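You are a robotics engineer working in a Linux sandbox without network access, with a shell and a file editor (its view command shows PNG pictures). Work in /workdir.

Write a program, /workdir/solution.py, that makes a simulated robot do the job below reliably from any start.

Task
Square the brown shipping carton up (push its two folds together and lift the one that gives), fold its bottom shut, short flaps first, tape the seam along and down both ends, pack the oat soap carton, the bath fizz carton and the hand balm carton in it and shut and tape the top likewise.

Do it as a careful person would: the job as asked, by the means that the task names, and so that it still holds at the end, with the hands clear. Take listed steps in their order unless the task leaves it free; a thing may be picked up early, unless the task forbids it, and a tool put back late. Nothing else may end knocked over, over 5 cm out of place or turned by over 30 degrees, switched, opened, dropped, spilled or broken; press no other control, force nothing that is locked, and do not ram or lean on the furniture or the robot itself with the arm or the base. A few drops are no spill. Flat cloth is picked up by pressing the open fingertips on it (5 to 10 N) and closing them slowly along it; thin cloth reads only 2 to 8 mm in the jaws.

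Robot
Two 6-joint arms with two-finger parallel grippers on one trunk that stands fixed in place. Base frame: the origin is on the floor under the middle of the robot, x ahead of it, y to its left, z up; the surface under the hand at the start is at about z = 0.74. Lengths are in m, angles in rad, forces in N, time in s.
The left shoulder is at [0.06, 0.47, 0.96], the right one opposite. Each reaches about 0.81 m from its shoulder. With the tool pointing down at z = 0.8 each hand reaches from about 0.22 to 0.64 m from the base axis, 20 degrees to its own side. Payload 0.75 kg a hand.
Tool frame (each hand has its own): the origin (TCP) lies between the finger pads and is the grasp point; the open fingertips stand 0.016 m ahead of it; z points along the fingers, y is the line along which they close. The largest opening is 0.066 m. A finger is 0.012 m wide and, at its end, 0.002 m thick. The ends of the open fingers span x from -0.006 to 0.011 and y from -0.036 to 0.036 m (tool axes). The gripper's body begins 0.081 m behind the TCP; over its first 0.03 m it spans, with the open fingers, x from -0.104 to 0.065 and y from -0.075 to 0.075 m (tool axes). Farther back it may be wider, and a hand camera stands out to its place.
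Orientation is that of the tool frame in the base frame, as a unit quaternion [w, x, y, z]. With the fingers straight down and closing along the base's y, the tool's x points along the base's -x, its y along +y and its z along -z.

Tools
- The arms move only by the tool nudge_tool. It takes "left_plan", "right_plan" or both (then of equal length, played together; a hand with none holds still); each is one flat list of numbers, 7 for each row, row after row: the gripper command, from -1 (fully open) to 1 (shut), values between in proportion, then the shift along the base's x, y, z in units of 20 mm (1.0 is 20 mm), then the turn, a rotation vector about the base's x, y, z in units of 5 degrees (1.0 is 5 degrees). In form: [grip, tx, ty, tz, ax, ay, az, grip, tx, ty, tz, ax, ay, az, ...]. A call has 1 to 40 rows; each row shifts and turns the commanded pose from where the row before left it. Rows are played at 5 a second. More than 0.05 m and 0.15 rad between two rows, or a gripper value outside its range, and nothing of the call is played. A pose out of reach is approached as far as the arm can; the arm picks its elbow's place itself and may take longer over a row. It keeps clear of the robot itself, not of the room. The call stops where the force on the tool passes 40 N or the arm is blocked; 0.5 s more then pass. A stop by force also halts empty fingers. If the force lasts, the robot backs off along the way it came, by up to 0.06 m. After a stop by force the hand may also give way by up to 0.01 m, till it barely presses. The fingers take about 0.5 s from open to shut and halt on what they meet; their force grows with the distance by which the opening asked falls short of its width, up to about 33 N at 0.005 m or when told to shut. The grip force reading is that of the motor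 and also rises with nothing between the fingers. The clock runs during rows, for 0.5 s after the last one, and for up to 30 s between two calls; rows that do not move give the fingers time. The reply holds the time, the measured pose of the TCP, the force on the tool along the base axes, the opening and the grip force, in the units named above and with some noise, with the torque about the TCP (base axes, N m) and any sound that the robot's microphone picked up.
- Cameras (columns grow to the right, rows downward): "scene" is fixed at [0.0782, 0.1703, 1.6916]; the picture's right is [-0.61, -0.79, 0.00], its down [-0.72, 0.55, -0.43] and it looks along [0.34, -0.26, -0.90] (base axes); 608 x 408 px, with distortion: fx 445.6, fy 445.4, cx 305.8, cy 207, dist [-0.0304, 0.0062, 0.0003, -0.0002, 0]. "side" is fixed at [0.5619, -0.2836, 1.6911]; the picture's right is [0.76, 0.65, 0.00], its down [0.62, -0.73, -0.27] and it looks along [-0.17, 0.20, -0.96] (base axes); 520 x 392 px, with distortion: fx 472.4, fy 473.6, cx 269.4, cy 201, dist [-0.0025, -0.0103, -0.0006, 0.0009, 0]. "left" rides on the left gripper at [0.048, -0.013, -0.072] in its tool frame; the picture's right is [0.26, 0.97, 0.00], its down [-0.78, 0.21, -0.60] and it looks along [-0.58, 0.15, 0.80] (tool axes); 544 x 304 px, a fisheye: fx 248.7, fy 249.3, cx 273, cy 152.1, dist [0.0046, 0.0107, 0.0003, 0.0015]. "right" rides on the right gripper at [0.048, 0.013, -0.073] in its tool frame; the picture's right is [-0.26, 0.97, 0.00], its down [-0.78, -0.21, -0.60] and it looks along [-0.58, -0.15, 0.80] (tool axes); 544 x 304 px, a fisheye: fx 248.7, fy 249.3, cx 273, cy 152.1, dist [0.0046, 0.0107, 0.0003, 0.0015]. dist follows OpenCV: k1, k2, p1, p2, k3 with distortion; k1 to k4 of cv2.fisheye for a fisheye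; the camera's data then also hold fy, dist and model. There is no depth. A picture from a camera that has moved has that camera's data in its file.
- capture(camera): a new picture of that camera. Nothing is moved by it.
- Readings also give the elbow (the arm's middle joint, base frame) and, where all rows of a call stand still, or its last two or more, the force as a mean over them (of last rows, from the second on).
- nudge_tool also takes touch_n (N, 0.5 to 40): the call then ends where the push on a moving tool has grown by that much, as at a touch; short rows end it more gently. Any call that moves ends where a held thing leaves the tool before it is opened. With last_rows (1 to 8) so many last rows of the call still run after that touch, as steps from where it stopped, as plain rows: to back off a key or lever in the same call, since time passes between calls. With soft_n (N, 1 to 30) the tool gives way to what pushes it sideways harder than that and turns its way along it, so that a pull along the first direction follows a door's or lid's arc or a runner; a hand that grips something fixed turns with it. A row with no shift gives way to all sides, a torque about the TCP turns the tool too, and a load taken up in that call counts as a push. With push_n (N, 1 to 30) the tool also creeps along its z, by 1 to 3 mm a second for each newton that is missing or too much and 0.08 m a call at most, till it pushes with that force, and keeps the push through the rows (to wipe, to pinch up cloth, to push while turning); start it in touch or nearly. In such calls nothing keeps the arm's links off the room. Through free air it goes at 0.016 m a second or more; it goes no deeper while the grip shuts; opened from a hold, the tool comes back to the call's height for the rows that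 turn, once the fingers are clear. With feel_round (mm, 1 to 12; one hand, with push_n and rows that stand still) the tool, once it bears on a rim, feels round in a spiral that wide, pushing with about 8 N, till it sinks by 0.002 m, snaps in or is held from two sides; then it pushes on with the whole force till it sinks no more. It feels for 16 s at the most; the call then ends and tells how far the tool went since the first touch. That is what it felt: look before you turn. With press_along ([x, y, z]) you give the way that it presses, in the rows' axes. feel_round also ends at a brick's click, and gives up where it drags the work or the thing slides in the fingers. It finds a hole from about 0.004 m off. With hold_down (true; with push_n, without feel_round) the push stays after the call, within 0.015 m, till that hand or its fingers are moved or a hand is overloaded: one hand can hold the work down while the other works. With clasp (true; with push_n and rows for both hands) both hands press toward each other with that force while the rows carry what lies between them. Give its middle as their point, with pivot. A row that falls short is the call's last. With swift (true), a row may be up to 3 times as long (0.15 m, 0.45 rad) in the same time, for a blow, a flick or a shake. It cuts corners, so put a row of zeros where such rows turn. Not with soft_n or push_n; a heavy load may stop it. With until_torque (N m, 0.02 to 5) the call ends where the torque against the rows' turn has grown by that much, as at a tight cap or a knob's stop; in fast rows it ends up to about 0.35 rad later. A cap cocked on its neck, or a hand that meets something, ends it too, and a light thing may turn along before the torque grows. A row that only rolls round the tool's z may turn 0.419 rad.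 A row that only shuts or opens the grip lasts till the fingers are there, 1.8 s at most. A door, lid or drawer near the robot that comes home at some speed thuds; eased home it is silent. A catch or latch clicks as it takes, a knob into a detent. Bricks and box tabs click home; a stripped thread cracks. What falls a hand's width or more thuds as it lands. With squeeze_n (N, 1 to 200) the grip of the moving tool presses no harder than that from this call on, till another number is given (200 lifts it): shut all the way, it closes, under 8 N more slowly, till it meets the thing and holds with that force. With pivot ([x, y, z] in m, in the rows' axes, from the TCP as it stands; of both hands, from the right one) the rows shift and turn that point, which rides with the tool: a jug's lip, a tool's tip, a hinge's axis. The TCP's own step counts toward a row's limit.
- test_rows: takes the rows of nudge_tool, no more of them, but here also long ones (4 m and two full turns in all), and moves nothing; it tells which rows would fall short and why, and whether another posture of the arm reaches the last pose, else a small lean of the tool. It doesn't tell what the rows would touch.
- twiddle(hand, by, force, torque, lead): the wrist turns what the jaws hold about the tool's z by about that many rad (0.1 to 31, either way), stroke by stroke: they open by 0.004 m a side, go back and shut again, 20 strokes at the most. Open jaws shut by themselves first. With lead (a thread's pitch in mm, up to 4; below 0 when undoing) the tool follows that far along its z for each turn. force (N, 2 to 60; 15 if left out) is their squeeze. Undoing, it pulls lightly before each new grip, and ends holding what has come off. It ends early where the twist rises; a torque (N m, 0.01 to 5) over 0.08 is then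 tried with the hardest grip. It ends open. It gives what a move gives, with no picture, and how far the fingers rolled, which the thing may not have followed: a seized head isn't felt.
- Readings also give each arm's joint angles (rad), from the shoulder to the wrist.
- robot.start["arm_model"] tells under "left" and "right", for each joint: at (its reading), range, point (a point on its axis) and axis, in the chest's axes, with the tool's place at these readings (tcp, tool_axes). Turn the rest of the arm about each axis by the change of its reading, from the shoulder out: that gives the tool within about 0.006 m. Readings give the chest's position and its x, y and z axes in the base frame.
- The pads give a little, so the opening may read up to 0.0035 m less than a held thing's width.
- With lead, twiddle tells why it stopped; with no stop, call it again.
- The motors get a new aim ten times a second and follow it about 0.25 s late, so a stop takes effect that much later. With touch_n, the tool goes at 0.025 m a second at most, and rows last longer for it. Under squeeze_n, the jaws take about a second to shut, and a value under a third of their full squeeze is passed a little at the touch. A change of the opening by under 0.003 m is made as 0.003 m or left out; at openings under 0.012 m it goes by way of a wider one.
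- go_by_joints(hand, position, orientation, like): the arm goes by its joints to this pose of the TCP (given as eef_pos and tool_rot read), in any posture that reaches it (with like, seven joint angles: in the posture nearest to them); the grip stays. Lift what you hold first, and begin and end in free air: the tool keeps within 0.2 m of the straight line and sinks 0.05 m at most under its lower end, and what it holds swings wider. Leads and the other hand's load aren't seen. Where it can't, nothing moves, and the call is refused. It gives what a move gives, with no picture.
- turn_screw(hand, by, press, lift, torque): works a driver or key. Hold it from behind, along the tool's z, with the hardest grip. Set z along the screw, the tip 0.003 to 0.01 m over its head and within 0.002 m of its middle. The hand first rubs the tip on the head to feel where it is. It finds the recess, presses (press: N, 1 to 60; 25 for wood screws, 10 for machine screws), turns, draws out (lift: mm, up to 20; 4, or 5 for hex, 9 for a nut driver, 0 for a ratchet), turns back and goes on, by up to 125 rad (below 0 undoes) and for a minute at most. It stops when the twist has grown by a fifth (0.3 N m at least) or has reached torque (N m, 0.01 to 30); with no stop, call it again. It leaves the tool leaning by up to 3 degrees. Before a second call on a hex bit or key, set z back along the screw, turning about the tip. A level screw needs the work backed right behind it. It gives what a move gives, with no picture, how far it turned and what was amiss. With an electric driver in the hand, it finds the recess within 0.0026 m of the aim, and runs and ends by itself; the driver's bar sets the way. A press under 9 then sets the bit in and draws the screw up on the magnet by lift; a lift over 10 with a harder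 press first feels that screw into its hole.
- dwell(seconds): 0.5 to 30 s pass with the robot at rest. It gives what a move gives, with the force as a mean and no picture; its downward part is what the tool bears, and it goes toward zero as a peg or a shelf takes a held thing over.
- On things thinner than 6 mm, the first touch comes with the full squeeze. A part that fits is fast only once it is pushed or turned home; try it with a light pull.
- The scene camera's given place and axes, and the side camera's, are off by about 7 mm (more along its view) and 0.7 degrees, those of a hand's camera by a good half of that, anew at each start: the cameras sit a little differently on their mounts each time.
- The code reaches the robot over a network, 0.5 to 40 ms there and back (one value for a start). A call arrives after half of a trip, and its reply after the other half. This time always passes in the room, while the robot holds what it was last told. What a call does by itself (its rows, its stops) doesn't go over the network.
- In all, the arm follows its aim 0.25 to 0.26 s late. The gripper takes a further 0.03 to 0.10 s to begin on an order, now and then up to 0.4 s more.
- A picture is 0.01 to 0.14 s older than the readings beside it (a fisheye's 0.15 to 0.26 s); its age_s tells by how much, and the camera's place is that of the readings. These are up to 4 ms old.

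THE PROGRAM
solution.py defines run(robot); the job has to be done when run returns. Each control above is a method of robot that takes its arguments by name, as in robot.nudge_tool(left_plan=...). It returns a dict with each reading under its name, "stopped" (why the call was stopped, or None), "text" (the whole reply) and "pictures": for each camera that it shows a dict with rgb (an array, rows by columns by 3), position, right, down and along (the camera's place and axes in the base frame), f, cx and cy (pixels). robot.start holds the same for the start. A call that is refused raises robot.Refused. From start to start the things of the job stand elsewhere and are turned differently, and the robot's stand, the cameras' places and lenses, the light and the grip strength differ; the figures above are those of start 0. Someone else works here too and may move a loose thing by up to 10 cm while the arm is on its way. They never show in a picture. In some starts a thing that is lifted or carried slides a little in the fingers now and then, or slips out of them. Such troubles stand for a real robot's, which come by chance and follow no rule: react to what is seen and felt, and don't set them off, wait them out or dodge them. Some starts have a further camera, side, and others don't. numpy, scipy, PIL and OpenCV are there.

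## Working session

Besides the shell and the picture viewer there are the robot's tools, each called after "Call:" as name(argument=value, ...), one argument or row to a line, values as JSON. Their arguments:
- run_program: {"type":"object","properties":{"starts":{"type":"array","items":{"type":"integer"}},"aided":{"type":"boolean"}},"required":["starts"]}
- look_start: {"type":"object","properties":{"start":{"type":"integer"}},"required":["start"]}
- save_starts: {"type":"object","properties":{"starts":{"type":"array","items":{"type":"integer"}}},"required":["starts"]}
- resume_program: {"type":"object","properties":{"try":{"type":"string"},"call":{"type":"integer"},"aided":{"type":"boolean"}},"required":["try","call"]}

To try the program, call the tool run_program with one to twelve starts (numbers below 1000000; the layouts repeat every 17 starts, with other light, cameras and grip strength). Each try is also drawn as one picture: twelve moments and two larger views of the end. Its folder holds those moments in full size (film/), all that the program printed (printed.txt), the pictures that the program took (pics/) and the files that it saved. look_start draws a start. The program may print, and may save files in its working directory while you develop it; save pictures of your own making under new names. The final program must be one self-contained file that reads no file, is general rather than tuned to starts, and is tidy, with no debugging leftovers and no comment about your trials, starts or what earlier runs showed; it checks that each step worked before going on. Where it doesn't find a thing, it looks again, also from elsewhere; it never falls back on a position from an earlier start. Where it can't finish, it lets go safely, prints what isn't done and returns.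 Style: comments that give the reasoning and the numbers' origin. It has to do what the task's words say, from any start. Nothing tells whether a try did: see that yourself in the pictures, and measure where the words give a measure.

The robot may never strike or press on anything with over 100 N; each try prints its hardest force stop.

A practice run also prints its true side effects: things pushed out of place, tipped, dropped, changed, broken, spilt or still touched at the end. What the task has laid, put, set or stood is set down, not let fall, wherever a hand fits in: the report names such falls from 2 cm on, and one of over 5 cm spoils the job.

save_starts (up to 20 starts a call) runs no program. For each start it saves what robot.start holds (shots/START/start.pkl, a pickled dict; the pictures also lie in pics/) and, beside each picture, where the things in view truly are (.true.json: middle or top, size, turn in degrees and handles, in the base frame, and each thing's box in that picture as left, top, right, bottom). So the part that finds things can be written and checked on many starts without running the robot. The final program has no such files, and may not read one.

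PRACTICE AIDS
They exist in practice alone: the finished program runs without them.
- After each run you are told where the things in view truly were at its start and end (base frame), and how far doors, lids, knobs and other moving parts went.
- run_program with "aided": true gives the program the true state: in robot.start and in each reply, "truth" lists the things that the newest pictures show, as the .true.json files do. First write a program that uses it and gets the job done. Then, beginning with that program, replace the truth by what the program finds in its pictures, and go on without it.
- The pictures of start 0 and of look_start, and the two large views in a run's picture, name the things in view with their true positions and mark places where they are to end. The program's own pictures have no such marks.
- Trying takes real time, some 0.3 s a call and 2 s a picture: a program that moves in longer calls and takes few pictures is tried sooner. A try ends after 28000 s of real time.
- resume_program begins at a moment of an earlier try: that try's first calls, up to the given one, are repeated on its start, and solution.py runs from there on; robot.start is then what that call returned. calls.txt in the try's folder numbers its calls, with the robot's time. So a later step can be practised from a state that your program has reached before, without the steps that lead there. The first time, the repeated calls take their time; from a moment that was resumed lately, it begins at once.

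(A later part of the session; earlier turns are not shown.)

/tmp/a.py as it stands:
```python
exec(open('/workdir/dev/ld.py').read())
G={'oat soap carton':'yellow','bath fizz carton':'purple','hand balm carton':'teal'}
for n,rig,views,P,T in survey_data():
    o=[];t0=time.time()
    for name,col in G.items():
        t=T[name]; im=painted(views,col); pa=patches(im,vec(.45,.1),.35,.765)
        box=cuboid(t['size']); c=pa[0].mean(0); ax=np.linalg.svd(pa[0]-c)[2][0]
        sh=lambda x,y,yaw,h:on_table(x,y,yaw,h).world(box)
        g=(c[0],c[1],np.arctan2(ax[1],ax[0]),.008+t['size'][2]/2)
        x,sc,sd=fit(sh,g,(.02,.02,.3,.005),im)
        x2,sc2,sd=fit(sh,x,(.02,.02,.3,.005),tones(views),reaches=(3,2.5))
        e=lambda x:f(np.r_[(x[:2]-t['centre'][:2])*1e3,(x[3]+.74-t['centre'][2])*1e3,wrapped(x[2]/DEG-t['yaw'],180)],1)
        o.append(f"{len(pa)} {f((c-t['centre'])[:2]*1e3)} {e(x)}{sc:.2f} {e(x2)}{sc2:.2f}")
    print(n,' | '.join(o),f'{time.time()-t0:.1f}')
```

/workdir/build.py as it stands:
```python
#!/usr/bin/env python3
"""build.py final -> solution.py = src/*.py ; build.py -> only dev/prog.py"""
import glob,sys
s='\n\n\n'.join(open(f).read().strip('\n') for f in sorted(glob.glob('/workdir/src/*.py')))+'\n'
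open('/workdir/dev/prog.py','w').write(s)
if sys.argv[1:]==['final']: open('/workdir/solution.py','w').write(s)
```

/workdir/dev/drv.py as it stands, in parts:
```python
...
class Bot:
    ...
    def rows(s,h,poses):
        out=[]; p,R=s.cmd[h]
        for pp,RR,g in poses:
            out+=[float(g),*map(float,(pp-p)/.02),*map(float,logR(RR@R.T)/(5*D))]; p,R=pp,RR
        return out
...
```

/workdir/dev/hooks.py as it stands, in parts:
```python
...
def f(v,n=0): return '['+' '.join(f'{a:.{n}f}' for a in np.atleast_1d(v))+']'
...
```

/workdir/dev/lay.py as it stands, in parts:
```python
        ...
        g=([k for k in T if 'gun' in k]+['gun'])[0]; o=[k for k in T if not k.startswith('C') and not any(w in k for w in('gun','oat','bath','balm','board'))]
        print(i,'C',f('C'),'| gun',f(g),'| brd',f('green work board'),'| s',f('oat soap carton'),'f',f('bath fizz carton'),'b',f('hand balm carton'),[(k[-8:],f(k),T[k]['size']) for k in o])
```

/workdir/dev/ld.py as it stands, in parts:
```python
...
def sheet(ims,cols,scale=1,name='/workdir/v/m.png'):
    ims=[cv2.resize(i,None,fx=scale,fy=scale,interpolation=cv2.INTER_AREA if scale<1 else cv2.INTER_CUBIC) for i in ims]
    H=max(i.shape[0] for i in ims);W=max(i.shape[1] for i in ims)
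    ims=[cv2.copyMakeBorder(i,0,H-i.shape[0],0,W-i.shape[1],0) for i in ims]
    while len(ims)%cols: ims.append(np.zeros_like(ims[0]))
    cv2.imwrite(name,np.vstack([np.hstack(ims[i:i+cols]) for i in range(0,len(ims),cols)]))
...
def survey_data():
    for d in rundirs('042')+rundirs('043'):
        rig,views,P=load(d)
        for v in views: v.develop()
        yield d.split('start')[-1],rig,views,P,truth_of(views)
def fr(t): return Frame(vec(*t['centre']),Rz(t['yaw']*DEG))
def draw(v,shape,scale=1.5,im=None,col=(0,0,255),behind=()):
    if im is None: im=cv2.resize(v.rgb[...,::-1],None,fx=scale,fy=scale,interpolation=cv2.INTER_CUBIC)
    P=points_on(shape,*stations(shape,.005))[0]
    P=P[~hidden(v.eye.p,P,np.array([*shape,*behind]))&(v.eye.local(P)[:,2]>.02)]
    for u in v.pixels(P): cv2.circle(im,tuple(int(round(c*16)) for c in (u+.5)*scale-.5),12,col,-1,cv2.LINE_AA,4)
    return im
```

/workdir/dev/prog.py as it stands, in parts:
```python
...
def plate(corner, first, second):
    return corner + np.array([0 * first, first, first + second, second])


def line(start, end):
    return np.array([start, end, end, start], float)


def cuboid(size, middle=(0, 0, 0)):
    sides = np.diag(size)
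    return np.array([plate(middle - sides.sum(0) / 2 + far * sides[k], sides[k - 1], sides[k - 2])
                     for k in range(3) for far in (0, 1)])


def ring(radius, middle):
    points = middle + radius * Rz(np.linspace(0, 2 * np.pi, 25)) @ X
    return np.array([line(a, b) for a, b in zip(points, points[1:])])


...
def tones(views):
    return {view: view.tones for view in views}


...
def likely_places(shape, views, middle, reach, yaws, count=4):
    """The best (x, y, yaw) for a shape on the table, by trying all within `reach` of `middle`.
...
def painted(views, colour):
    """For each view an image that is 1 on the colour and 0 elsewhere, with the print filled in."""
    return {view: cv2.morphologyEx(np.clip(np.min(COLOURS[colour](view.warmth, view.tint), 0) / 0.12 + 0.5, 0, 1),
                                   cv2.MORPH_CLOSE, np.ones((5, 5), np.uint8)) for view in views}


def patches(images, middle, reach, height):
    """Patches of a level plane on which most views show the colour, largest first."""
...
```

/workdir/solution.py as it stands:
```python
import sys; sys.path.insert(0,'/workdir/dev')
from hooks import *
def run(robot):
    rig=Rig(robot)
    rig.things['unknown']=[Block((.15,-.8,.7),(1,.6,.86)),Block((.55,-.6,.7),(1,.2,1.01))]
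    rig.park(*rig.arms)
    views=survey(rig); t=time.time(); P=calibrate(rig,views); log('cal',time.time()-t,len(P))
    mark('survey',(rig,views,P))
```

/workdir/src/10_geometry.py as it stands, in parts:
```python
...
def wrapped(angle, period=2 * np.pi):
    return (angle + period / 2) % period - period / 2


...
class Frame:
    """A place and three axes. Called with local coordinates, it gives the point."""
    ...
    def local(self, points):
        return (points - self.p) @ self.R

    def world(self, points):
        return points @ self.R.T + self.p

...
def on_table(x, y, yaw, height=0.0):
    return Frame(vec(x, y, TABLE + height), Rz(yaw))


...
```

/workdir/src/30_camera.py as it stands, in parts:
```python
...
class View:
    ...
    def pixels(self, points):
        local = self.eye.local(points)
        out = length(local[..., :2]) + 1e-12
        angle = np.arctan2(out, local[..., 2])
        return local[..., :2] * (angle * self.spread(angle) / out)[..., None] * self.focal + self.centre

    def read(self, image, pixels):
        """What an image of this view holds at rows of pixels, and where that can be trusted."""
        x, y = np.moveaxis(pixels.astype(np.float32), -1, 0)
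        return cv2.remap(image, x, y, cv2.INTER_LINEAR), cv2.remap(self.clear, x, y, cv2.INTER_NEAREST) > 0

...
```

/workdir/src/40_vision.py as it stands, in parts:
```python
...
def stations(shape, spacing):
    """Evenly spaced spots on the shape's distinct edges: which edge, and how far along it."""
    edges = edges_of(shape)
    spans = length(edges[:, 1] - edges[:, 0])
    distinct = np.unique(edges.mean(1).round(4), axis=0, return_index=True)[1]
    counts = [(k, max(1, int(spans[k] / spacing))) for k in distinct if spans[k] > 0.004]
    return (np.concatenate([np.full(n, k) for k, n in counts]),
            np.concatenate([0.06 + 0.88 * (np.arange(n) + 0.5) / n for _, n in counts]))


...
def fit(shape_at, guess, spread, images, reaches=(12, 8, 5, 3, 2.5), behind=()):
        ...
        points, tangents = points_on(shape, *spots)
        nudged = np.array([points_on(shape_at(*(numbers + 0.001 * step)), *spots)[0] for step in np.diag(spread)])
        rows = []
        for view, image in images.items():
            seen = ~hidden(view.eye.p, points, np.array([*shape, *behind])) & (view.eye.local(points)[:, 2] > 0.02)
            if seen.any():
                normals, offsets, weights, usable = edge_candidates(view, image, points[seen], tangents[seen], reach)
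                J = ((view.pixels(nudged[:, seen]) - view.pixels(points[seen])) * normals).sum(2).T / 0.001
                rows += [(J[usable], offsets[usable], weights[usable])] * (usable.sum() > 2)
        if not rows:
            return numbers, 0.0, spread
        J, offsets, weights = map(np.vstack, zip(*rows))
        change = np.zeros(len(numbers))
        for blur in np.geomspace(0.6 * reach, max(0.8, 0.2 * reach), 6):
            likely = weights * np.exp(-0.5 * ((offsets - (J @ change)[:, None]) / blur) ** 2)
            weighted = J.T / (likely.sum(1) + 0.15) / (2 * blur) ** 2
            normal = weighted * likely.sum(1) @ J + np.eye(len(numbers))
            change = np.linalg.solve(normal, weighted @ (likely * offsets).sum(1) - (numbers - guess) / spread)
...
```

```bash
cd /workdir && python3 - <<'E'
p='/workdir/src/40_vision.py'
s=open(p).read()
s=s.replace('''                rows += [(J[usable], offsets[usable], weights[usable])] * (usable.sum() > 2)
''','''                if usable.any():
                    rows.append((J[usable], offsets[usable], weights[usable]))
''')
open(p,'w').write(s)
E
./build.py; python3 /tmp/a.py
```

```text
0 1 [3 3] [2.3 3.0 1.9 0.2]0.67 [1.0 3.6 1.3 0.4]0.89 | 1 [3 4] [0.9 2.7 1.0 0.1]0.57 [1.0 2.8 1.8 0.4]0.82 | 1 [1 1] [1.7 1.5 1.3 0.0]0.61 [1.1 2.5 0.8 -0.5]0.81 0.5
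4 1 [-1 2] [-4.2 1.8 -0.9 0.6]0.53 [-4.3 2.4 -2.0 0.2]0.76 | 1 [-3 1] [-3.2 3.1 -2.7 0.6]0.55 [-3.1 2.5 -1.0 0.3]0.72 | 1 [-5 1] [-3.2 0.4 -4.5 0.3]0.55 [-3.7 2.1 -3.1 -0.0]0.80 0.5
1 1 [9 3] [5.9 3.0 -2.4 -0.6]0.59 [7.4 2.4 -3.2 0.1]0.85 | 1 [12 4] [9.6 3.0 -3.5 0.7]0.51 [8.8 3.0 -2.4 0.1]0.84 | 1 [10 3] [9.1 4.1 -4.7 -0.5]0.58 [9.0 2.8 -3.5 -0.4]0.86 0.6
11 1 [-4 1] [-4.7 0.7 -2.4 2.8]0.47 [-2.2 0.9 -2.2 0.7]0.73 | 1 [-1 5] [-4.4 1.9 -1.1 0.6]0.65 [-4.4 1.8 -0.4 0.1]0.86 | 1 [-3 4] [-1.6 2.1 -5.1 1.1]0.51 [-2.8 2.2 -2.4 0.6]0.86 1.0
12 1 [1 3] [1.1 1.0 2.0 0.8]0.53 [0.3 3.1 3.2 0.6]0.84 | 1 [1 3] [-0.5 4.1 1.8 1.7]0.55 [-1.4 3.8 3.6 0.7]0.87 | 1 [-0 4] [-0.8 3.5 -0.5 1.0]0.53 [-1.3 4.5 1.7 0.7]0.87 0.8
15 1 [-2 1] [-5.3 -0.4 1.0 0.7]0.50 [-2.4 0.7 0.5 0.4]0.80 | 1 [2 1] [-1.8 1.1 -0.8 -1.3]0.57 [-2.1 0.4 -0.1 -0.7]0.91 | 1 [-2 1] [-2.3 0.9 -2.8 0.0]0.60 [-1.7 0.9 -2.3 -0.2]0.89 0.5
2 1 [5 4] [3.5 3.9 1.1 -0.1]0.59 [4.3 3.9 0.6 0.1]0.86 | 1 [8 7] [3.1 3.3 1.7 0.6]0.55 [3.8 3.5 2.1 0.5]0.82 | 1 [5 5] [3.9 4.1 -0.5 1.2]0.60 [3.8 4.4 1.0 0.7]0.88 0.5
3 1 [1 1] [-2.1 0.6 -0.8 0.8]0.58 [-2.7 0.8 -0.6 0.1]0.82 | 1 [3 -1] [-2.3 0.6 -1.2 -0.4]0.47 [-1.6 0.1 0.2 0.4]0.85 | 1 [0 2] [-1.0 0.7 -0.4 0.3]0.65 [-1.4 1.0 -1.1 0.2]0.85 0.5
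5 1 [1 -7] [-0.5 -5.6 -1.0 0.4]0.63 [-0.4 -5.3 -0.8 0.1]0.85 | 1 [5 -4] [1.8 -3.3 0.3 0.1]0.50 [0.7 -4.1 0.3 -0.4]0.81 | 1 [2 -2] [1.1 -3.1 -1.0 -0.4]0.63 [0.4 -3.6 -1.6 -0.6]0.83 0.5
6 1 [-4 1] [-4.3 1.4 0.1 -0.5]0.68 [-3.4 0.5 0.8 0.5]0.82 | 1 [-4 2] [-4.4 -0.3 -0.2 0.2]0.56 [-3.6 0.4 0.9 0.0]0.89 | 1 [-2 1] [-4.1 2.1 -2.2 -0.6]0.60 [-3.5 1.2 -2.0 -0.3]0.87 0.5
7 1 [2 0] [0.3 -0.4 -0.3 -0.6]0.59 [0.0 -0.1 -0.3 -1.0]0.85 | 1 [3 0] [1.5 0.8 -0.5 -0.4]0.57 [1.5 0.2 0.5 -0.6]0.84 | 1 [2 1] [1.6 0.4 1.1 -1.1]0.63 [1.4 1.0 0.2 -0.8]0.78 0.5
9 1 [1 4] [0.2 3.2 -0.1 0.9]0.65 [0.0 2.6 -0.6 1.1]0.80 | 1 [0 5] [0.1 3.7 2.2 1.0]0.55 [0.5 3.5 1.8 0.4]0.83 | 1 [0 3] [0.8 2.6 -0.5 1.4]0.58 [0.9 1.9 -1.3 0.9]0.77 0.5
```

```bash
cd /workdir && cat > /tmp/a.py <<'E'
exec(open('/workdir/dev/ld.py').read())
def flat(l=-.112,r=.262,c=.04,hv=.1265,zl=.0075,zt=.0125,cr=.0505):
    P=[plate(vec(l,-hv,zl),vec(c-l,0,zt-zl),2*hv*Y),plate(vec(c,-hv,zt),vec(r-c,0,0),2*hv*Y)]
    P+=[line((l,s*cr,zl),(c,s*cr,zt)) for s in(-1,1)]+[line((c,s*cr,zt),(r,s*cr,zt)) for s in(-1,1)]
    return np.array(P)
ims=[]
for n,rig,views,P,T in survey_data():
    t0=time.time(); t=T['C']
    steep=[v for v in views if v.eye.p[2]>1.0]
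    S0=flat()
    pl=likely_places(S0,steep,vec(.4,-.15),.2,np.arange(-150,-30,3)*DEG); t1=time.time()-t0
    sh=lambda x,y,yaw,h:on_table(x,y,yaw,h).world(S0)
    o=[]
    for g in pl[:3]:
        x,sc,sd=fit(sh,(*g,0),(.01,.01,.05,.004),tones(views),reaches=(8,5,3,2.5))
        e=lambda x:f(np.r_[(x[:2]-t['centre'][:2])*1e3,x[3]*1e3,wrapped(x[2]/DEG-t['yaw'],360)],1)
        o.append(f"{e(np.r_[g,0])}{e(x)}{sc:.2f}")
        if len(o)==1: best=x
    print(n,' | '.join(o),f'{t1:.1f} {time.time()-t0:.1f}')
    if n in('4','15'): ims+=[draw(views[i],sh(*best),1.5) for i in (0,4,15)]
sheet(ims,2)
E
python3 /tmp/a.py
```

```text
0 [7.0 2.0 0.0 -1.0][3.1 2.8 0.0 0.6]0.46 | [-74.0 -4.0 0.0 2.0][-72.7 -3.5 -0.6 0.2]0.33 | [85.0 8.0 0.0 -1.0][83.7 8.4 -0.7 -0.4]0.26 0.7 1.1
4 [-2.0 0.0 0.0 0.0][-3.3 -0.6 -1.5 -0.0]0.47 | [70.0 9.0 0.0 0.0][72.7 6.8 -2.0 0.1]0.35 | [61.0 6.0 0.0 -9.0][68.1 3.1 -5.9 -9.9]0.28 0.6 1.0
1 [8.0 1.0 0.0 1.0][9.1 2.0 -3.1 0.2]0.45 | [-49.0 -47.0 0.0 1.0][-49.7 -43.5 -3.0 -0.8]0.32 | [68.0 46.0 0.0 1.0][67.2 48.7 -3.3 1.5]0.31 0.6 1.1
11 [-2.0 2.0 0.0 0.0][-2.7 0.7 -2.6 0.2]0.45 | [-68.0 41.0 0.0 0.0][-68.7 38.5 -2.3 0.0]0.33 | [-56.0 212.0 0.0 48.0][-57.0 212.3 -5.6 49.7]0.18 0.6 1.0
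12 [4.0 3.0 0.0 0.0][1.2 2.2 2.3 1.1]0.48 | [79.0 -12.0 0.0 0.0][76.8 -11.8 1.4 1.1]0.36 | [-71.0 18.0 0.0 0.0][-73.2 17.1 2.1 0.8]0.31 0.6 1.0
15 [0.0 0.0 0.0 0.0][-2.4 -0.6 -3.8 0.8]0.43 | [63.0 -30.0 0.0 3.0][65.4 -33.6 -3.6 0.8]0.32 | [156.0 -78.0 0.0 0.0][156.5 -77.2 -2.3 0.8]0.25 0.6 1.0
2 [8.0 1.0 0.0 0.0][5.7 2.0 1.6 0.4]0.50 | [125.0 268.0 0.0 -9.0][123.1 268.6 -0.8 -9.0]0.29 | [47.0 265.0 0.0 -18.0][50.5 265.7 2.1 -21.3]0.25 0.6 1.1
3 [1.0 4.0 0.0 0.0][0.5 0.9 -3.2 0.0]0.48 | [-71.0 31.0 0.0 0.0][-70.7 28.5 -3.4 -0.1]0.35 | [70.0 -26.0 0.0 0.0][72.0 -26.2 -3.6 0.3]0.33 0.7 1.3
5 [-6.0 -4.0 0.0 1.0][-3.5 -5.9 -1.2 0.0]0.47 | [-3.0 245.0 0.0 13.0][-1.2 247.9 -3.7 14.0]0.30 | [-72.0 227.0 0.0 13.0][-67.3 225.0 -1.3 12.2]0.28 0.8 1.3
6 [-4.0 3.0 0.0 1.0][-3.0 -0.3 -3.0 0.6]0.45 | [23.0 294.0 0.0 -41.0][26.9 295.6 -2.8 -42.7]0.30 | [-76.0 -15.0 0.0 1.0][-76.0 -12.5 -1.9 -0.6]0.33 0.6 1.0
7 [1.0 2.0 0.0 0.0][1.8 0.7 -2.0 -0.3]0.44 | [40.0 215.0 0.0 0.0][44.3 218.4 -3.7 0.7]0.27 | [-74.0 17.0 0.0 0.0][-73.1 17.3 -2.7 -0.3]0.31 0.6 1.1
9 [6.0 6.0 0.0 -1.0][4.4 3.6 -1.2 0.4]0.38 | [-75.0 9.0 0.0 2.0][-71.9 10.7 -2.3 0.2]0.29 | [-75.0 159.0 0.0 5.0][-76.8 156.9 -4.4 4.9]0.21 0.6 1.1
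```

View /workdir/v/m.png

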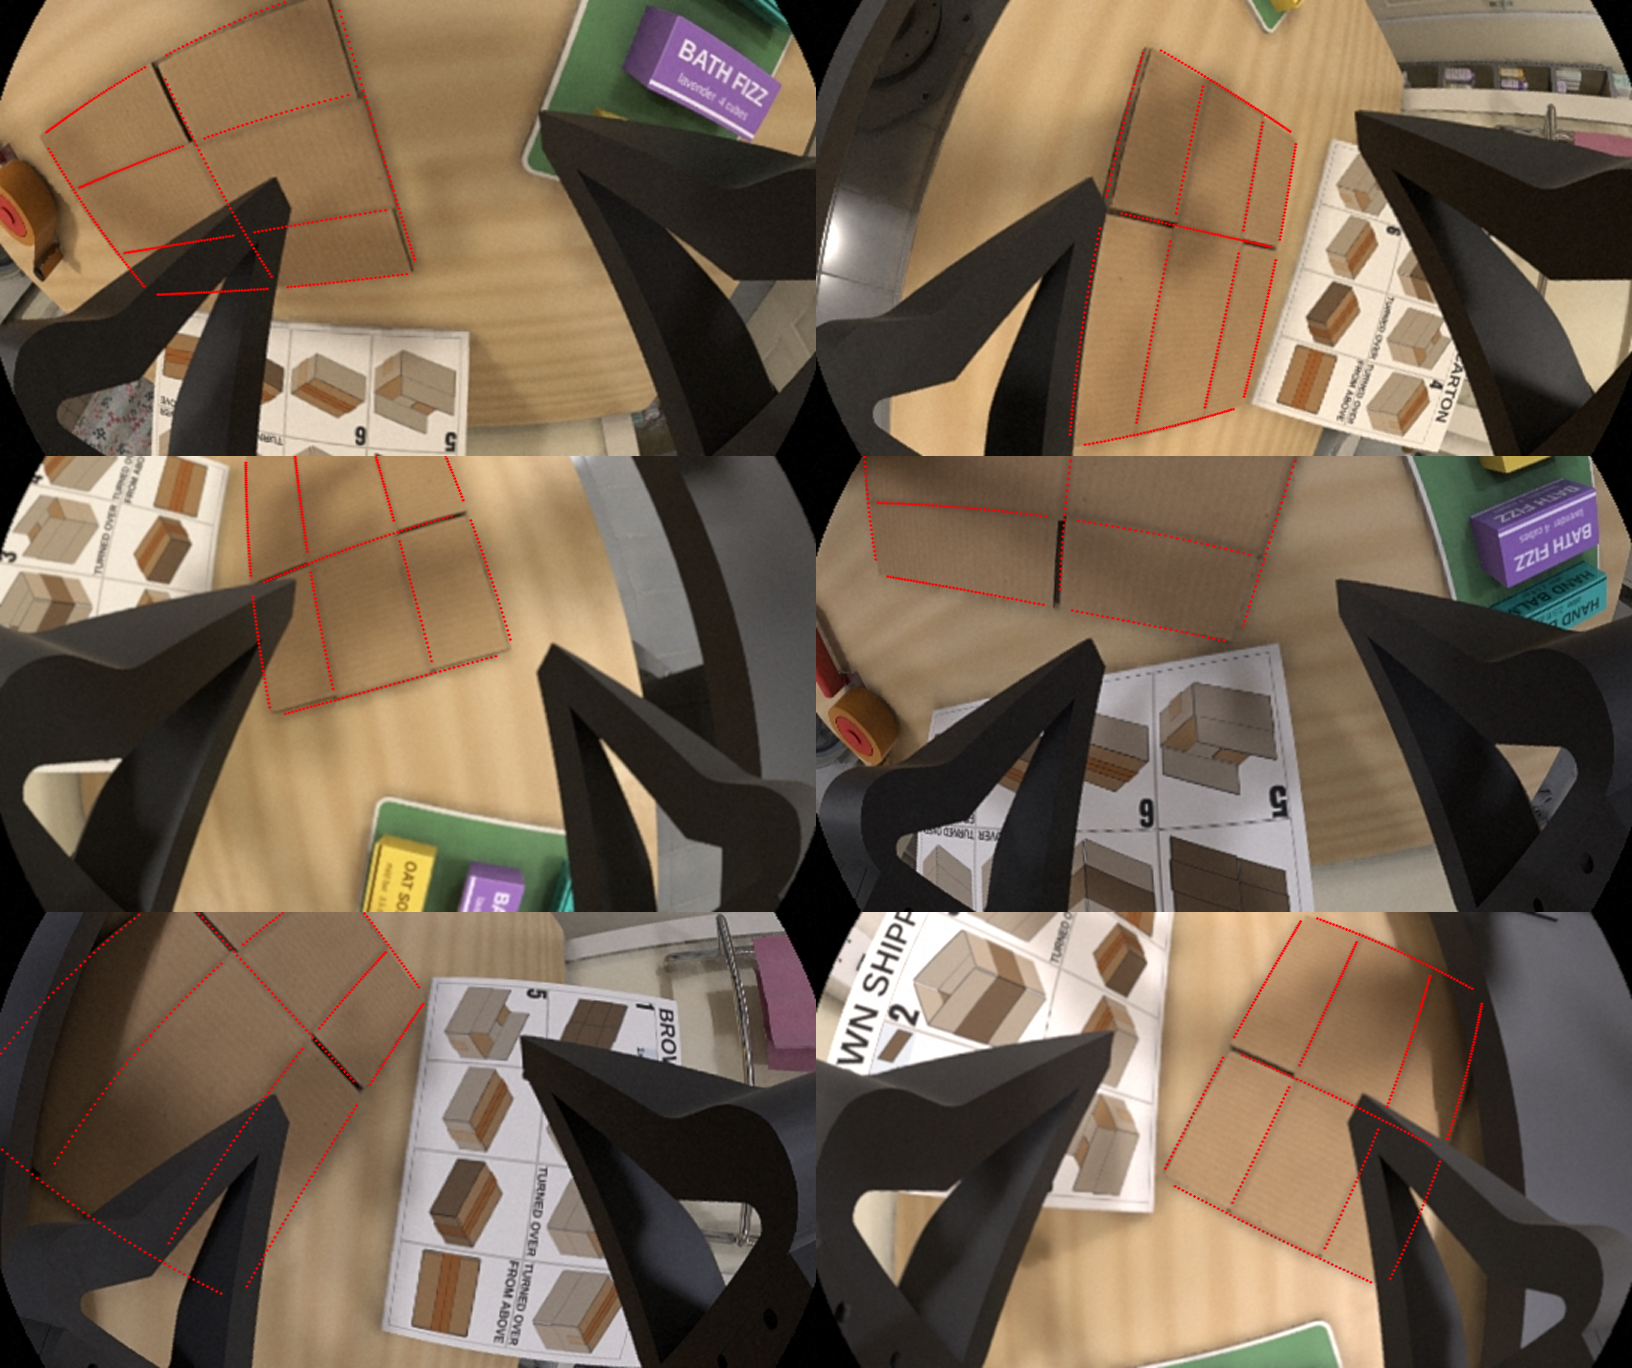

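```bash
cd /workdir && cat > /tmp/a.py <<'E'
exec(open('/workdir/dev/ld.py').read())
def gun(cx=-.0975,cy=.0586,rr=.054,rz=.024,hr=.0366,hz=.026,x0=-.292,x1=-.16,hy=.030,hw=.019,ht=.028):
    return np.vstack([ring(rr,vec(cx,cy,rz)),ring(hr,vec(cx,cy,hz)),cuboid(vec(x1-x0,hw,ht),vec((x0+x1)/2,hy,0))])
G={'oat soap carton':'yellow','bath fizz carton':'purple','hand balm carton':'teal'}
ims=[]
for n,rig,views,P,T in survey_data():
    off=[]
    for name,col in G.items():
        t=T[name]; box=cuboid(t['size'])
        x,sc,sd=fit(lambda x,y,yaw,h:on_table(x,y,yaw,h).world(box),(*t['centre'][:2],t['yaw']*DEG,t['centre'][2]-.74),(.02,.02,.3,.005),painted(views,col))
        off.append(np.r_[x[:2],x[3]+.74]-t['centre'])
    off=np.mean(off,0)
    t=T['red tape gun']; F=fr(t); F=Frame(F(.1415,-.0505,-.001)+off,F.R)
    g=vec(-.0975,.0586,.054,.024,.0366,.026,-.292,-.16,.030,.019,.028)
    x,sc,sd=fit(lambda *p:F.world(gun(*p)),g,[.005,.005,.003,.002,.003,.002,.008,.008,.005,.002,.002],tones(views),reaches=(8,5,3,2.5))
    red=patches(painted(views,'red'),vec(.45,-.55),.35,.785); org=patches(painted(views,'orange'),vec(.45,-.55),.35,.785)
    print(n,f(x*1e3,1),f'{sc:.2f}',[(len(p),f(F.local(p.mean(0))[:2]*1e3)) for p in red],[(len(p),f(F.local(p.mean(0))[:2]*1e3)) for p in org])
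    if n in('4','5','15'):
        for i in (2,3,8):
            c=(views[i].pixels(F(-.13,.04,0))*3).astype(int); im=draw(views[i],F.world(gun(*x)),3); im=cv2.copyMakeBorder(im,300,300,300,300,0); ims.append(im[c[1]+100:c[1]+500,c[0]+20:c[0]+580])
sheet(ims,3)
E
python3 /tmp/a.py
```

```text
0 [-101.1 61.6 54.0 26.9 36.6 27.5 -288.0 -161.5 34.4 17.9 28.9] 0.90 [(223, '[-94 58]'), (220, '[-220 38]')] [(1011, '[-126 56]'), (33, '[108 251]')]
4 [-102.3 55.3 55.0 25.5 36.3 29.1 -293.0 -164.4 25.9 17.2 27.3] 0.85 [(233, '[-100 51]'), (168, '[-230 32]')] [(1002, '[-121 54]'), (162, '[187 211]')]
1 [-101.3 58.4 53.8 27.4 36.4 28.6 -286.6 -161.1 28.7 19.6 28.3] 0.80 [(218, '[-101 52]'), (158, '[-225 32]')] [(943, '[-131 57]'), (125, '[102 199]')]
11 [-100.8 60.0 53.6 27.2 36.2 28.2 -288.7 -161.8 31.6 20.0 27.3] 0.86 [(240, '[-99 56]'), (158, '[-219 36]')] [(989, '[-121 59]'), (139, '[101 262]')]
12 [-99.1 61.3 53.9 28.0 36.4 28.8 -286.7 -159.3 32.0 19.5 28.1] 0.82 [(178, '[-222 35]'), (62, '[-111 46]')] [(567, '[-164 51]'), (236, '[-65 50]'), (143, '[16 297]')]
15 [-103.5 58.1 54.4 24.5 36.6 25.9 -292.3 -164.6 31.6 19.7 27.9] 0.90 [(235, '[-100 54]'), (173, '[-223 35]')] [(718, '[-106 64]'), (184, '[-214 39]'), (67, '[-97 273]')]
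2 [-101.1 59.3 54.3 27.5 36.5 27.8 -286.2 -164.0 28.4 18.9 26.6] 0.91 [(229, '[-101 55]'), (196, '[-207 41]')] [(810, '[-125 56]'), (49, '[-1 5]'), (47, '[155 184]')]
3 [-100.4 60.4 53.7 24.4 36.5 25.4 -287.9 -161.5 33.5 19.8 27.2] 0.87 [(150, '[-96 42]'), (146, '[-225 37]')] [(876, '[-129 66]'), (70, '[15 253]')]
5 [-108.8 55.9 54.3 25.7 37.5 26.8 -299.2 -160.5 30.0 18.2 27.0] 0.82 [(176, '[-237 35]')] [(795, '[-147 61]'), (113, '[9 318]')]
6 [-102.1 60.6 53.9 25.2 36.3 27.1 -288.9 -164.0 31.0 18.4 26.0] 0.81 [(220, '[-99 55]'), (153, '[-225 36]')] [(734, '[-104 69]'), (146, '[-225 36]'), (33, '[-32 238]')]
7 [-106.3 61.4 53.7 25.7 36.7 26.8 -293.7 -166.5 34.6 20.4 26.5] 0.89 [(234, '[-104 56]'), (193, '[-221 40]')] [(963, '[-128 60]'), (88, '[84 257]'), (44, '[-8 46]')]
9 [-98.2 62.2 53.9 26.3 36.6 27.7 -284.4 -158.6 32.9 20.1 26.5] 0.86 [(234, '[-96 57]'), (151, '[-218 35]')] [(676, '[-98 68]'), (124, '[-212 35]'), (68, '[61 289]')]
```

View /workdir/v/m.png

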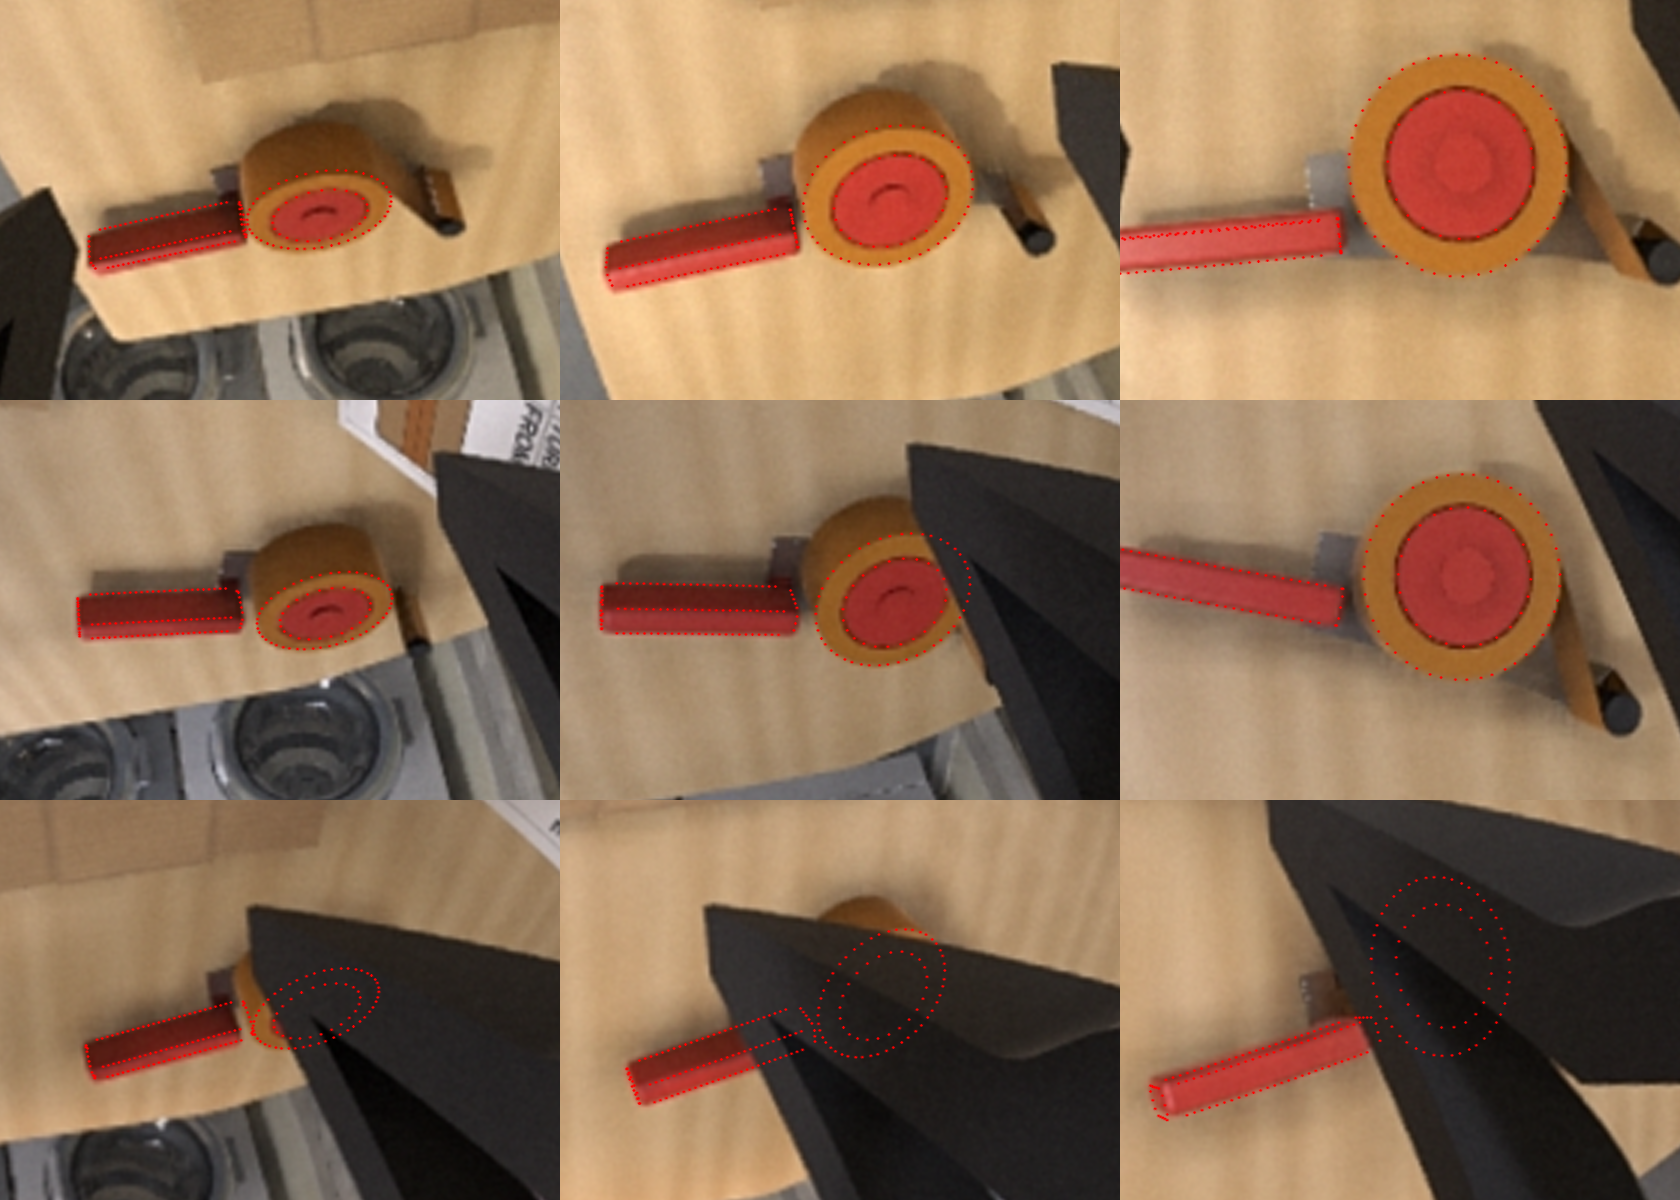

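```bash
cd /workdir && cat > /tmp/a.py <<'E'
exec(open('/workdir/dev/ld.py').read())
def gun(hx=-.1235,hy=-.0285):
    return np.vstack([ring(.054,vec(0,0,.026)),ring(.0365,vec(0,0,.0275)),cuboid(vec(.127,.019,.0275),vec(hx,hy,0))])
ims=[]
for n,rig,views,P,T in survey_data():
    t=T['red tape gun']; F=fr(t); F=Frame(F(.040,.009,-.001),F.R)
    x,sc,sd=fit(lambda x,y,yaw,h:on_table(x,y,yaw,h).world(gun()),(*F.p[:2],F.yaw,.028),(.01,.01,.05,.004),tones(views),reaches=(12,8,5,3,2.5))
    F=on_table(*x)
    for v in views: v.clear[:]=1
    vs=[views[i] for i in(2,3,8)]
    y,sc2,sd=fit(lambda a,b,c,r:F.world(ring(r,vec(a,b,c))),(.1,-.059,.025,.012),(.005,.005,.002,.0005),tones(vs),reaches=(5,3,2.5))
    lf=[t for k,t in T.items() if not k.startswith('C') and not any(w in k for w in('gun','oat','bath','balm','board'))]
    print(n,f(x*1e3),f'{sc:.2f}',f(y*1e3,1),f'{sc2:.2f}',[(t['centre'],t['yaw'],t['size']) for t in lf][:1],len(P))
    im=np.full((330,560,3),255,np.uint8)
    Q=P[(P[:,2]>.7)&(P[:,2]<1.1)]
    for p in Q:
        cv2.circle(im,(int(130-p[1]*300),int(320-p[0]*300)),1,(int(255*(p[2]-.7)/.4),0,int(255-255*(p[2]-.7)/.4)),-1)
        if -.5<p[1]<.05: cv2.circle(im,(int(300+p[0]*250),int(320-(p[2]-.7)*250)),0,(0,100,0),-1)
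    ims.append(im)
sheet(ims,3)
E
python3 /tmp/a.py
```

```text
Traceback (most recent call last):
  File "/tmp/a.py", line 11, in <module>
    y,sc2,sd=fit(lambda a,b,c,r:F.world(ring(r,vec(a,b,c))),(.1,-.059,.025,.012),(.005,.005,.002,.0005),tones(vs),reaches=(5,3,2.5))
             ~~~^^^^^^^^^^^^^^^^^^^^^^^^^^^^^^^^^^^^^^^^^^^^^^^^^^^^^^^^^^^^^^^^^^^^^^^^^^^^^^^^^^^^^^^^^^^^^^^^^^^^^^^^^^^^^^^^^^^^
  File "/workdir/dev/prog.py", line 751, in fit
    spots = stations(shape, 0.007)
  File "/workdir/dev/prog.py", line 697, in stations
    return (np.concatenate([np.full(n, k) for k, n in counts]),
            ~~~~~~~~~~~~~~^^^^^^^^^^^^^^^^^^^^^^^^^^^^^^^^^^^^
ValueError: need at least one array to concatenate
```

View /workdir/v/m.png

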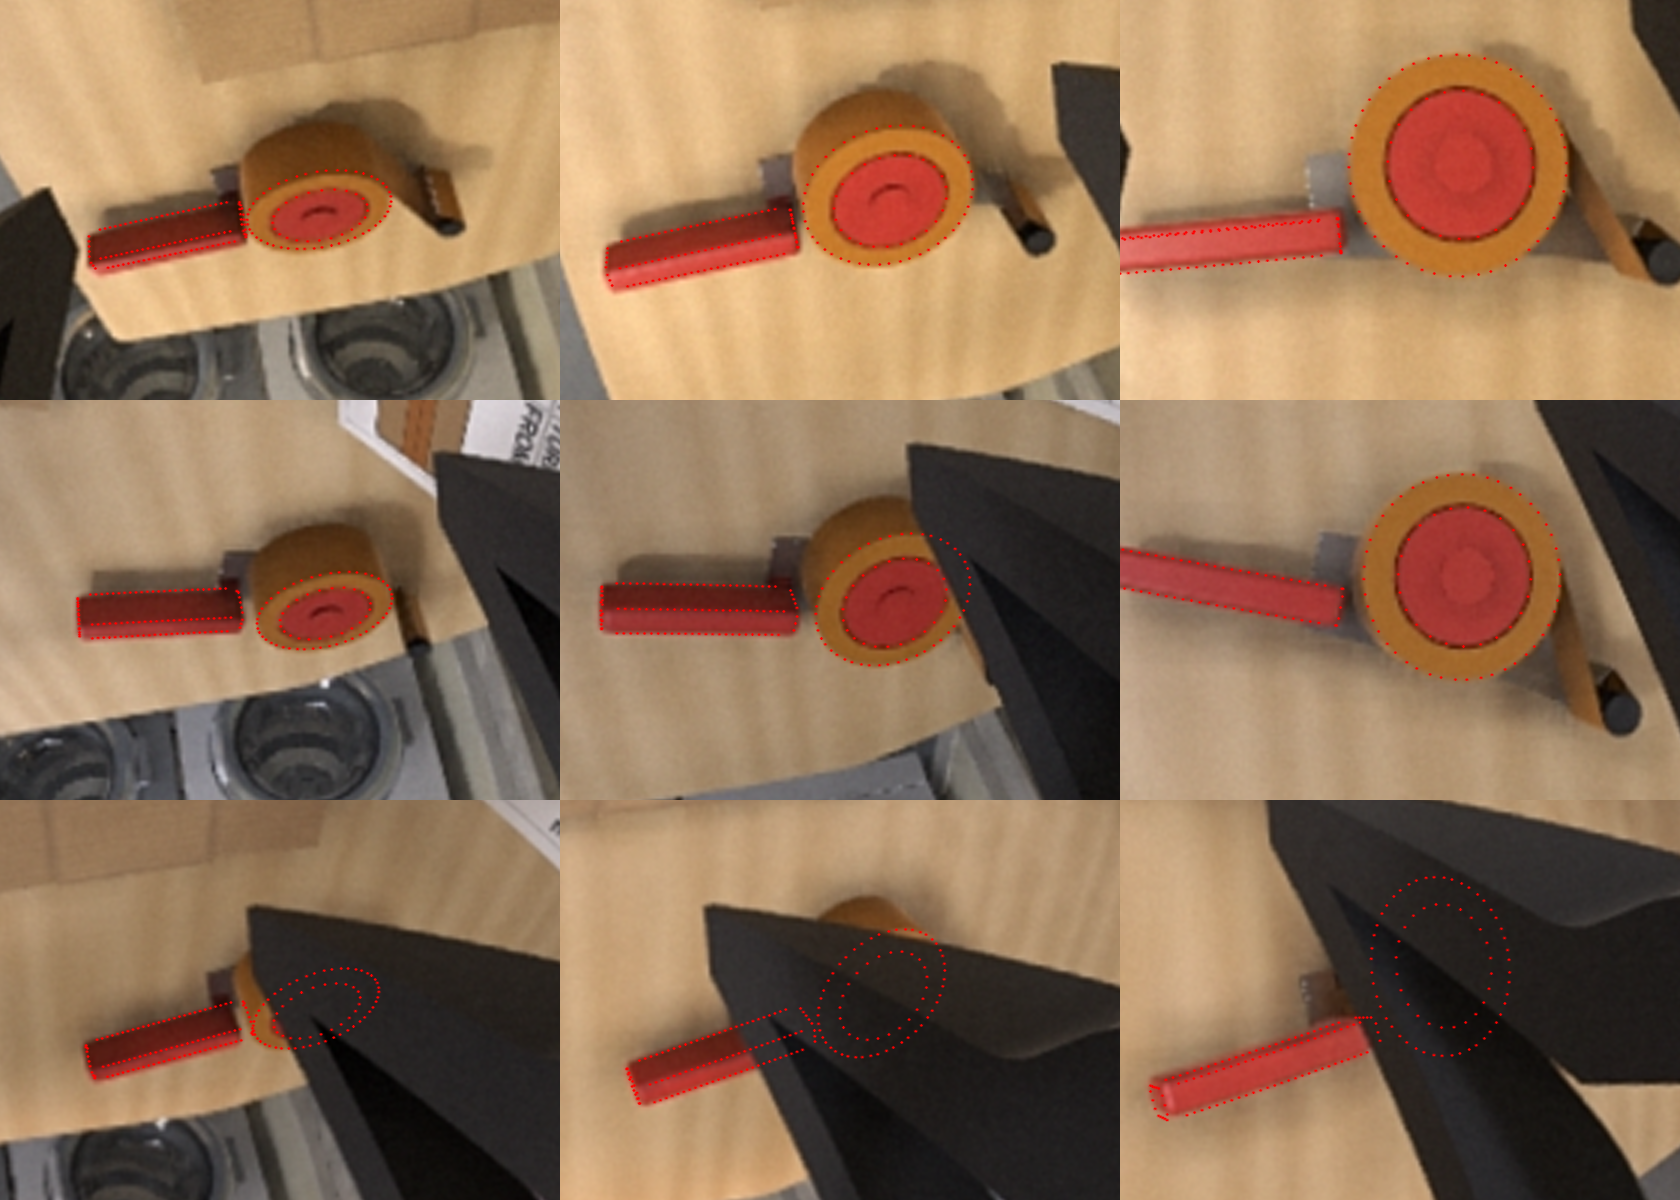

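```bash
cd /workdir && sed -i 's/if spans\[k\] > 0.004/if spans[k] > 0.002/' src/40_vision.py && ./build.py && python3 /tmp/a.py
```

```text
0 [504 -469 9 30] 0.89 [104.7 -58.1 26.0 11.8] 0.49 [([0.718, -0.1, 0.873], -80.0, [0.42, 0.193, 0.265])] 2190
4 [457 -594 107 27] 0.85 [105.0 -60.4 26.3 11.4] 0.87 [([0.788, -0.253, 0.873], -94.0, [0.42, 0.193, 0.265])] 2682
1 [537 -601 111 27] 0.85 [102.5 -60.9 24.7 11.9] 0.37 [] 2569
11 [468 -545 104 27] 0.85 [95.7 -61.3 25.7 12.0] 0.48 [([0.707, -0.169, 0.873], -92.0, [0.42, 0.193, 0.265])] 2222
12 [597 -592 106 32] 0.87 [104.6 -58.9 24.9 11.9] 0.16 [([0.766, -0.213, 0.873], -106.0, [0.42, 0.193, 0.265])] 2938
15 [499 -612 -236 27] 0.88 [106.0 -59.3 26.8 11.6] 0.72 [([0.61, -0.245, 0.873], -89.0, [0.42, 0.193, 0.265])] 2076
2 [370 -603 126 31] 0.91 [104.5 -59.5 26.8 11.5] 0.88 [([0.664, -0.302, 0.873], -95.0, [0.42, 0.193, 0.265])] 2121
3 [616 -582 179 27] 0.85 [101.2 -60.3 25.3 11.9] 0.45 [([0.715, -0.208, 0.873], -79.0, [0.42, 0.193, 0.265])] 2166
5 [663 -585 247 29] 0.85 [97.7 -60.8 24.7 12.0] 0.01 [([0.786, -0.143, 0.873], -100.0, [0.42, 0.193, 0.265])] 2248
6 [546 -643 45 28] 0.83 [105.8 -58.9 25.8 11.8] 0.54 [([0.665, -0.308, 0.873], -90.0, [0.42, 0.193, 0.265])] 2665
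7 [484 -594 180 29] 0.88 [98.0 -59.5 25.7 11.8] 0.50 [([0.69, -0.206, 0.873], -92.0, [0.42, 0.193, 0.265])] 1480
9 [452 -559 26 30] 0.88 [104.8 -59.1 26.5 11.3] 0.87 [([0.692, -0.198, 0.873], -106.0, [0.42, 0.193, 0.265])] 2601
```

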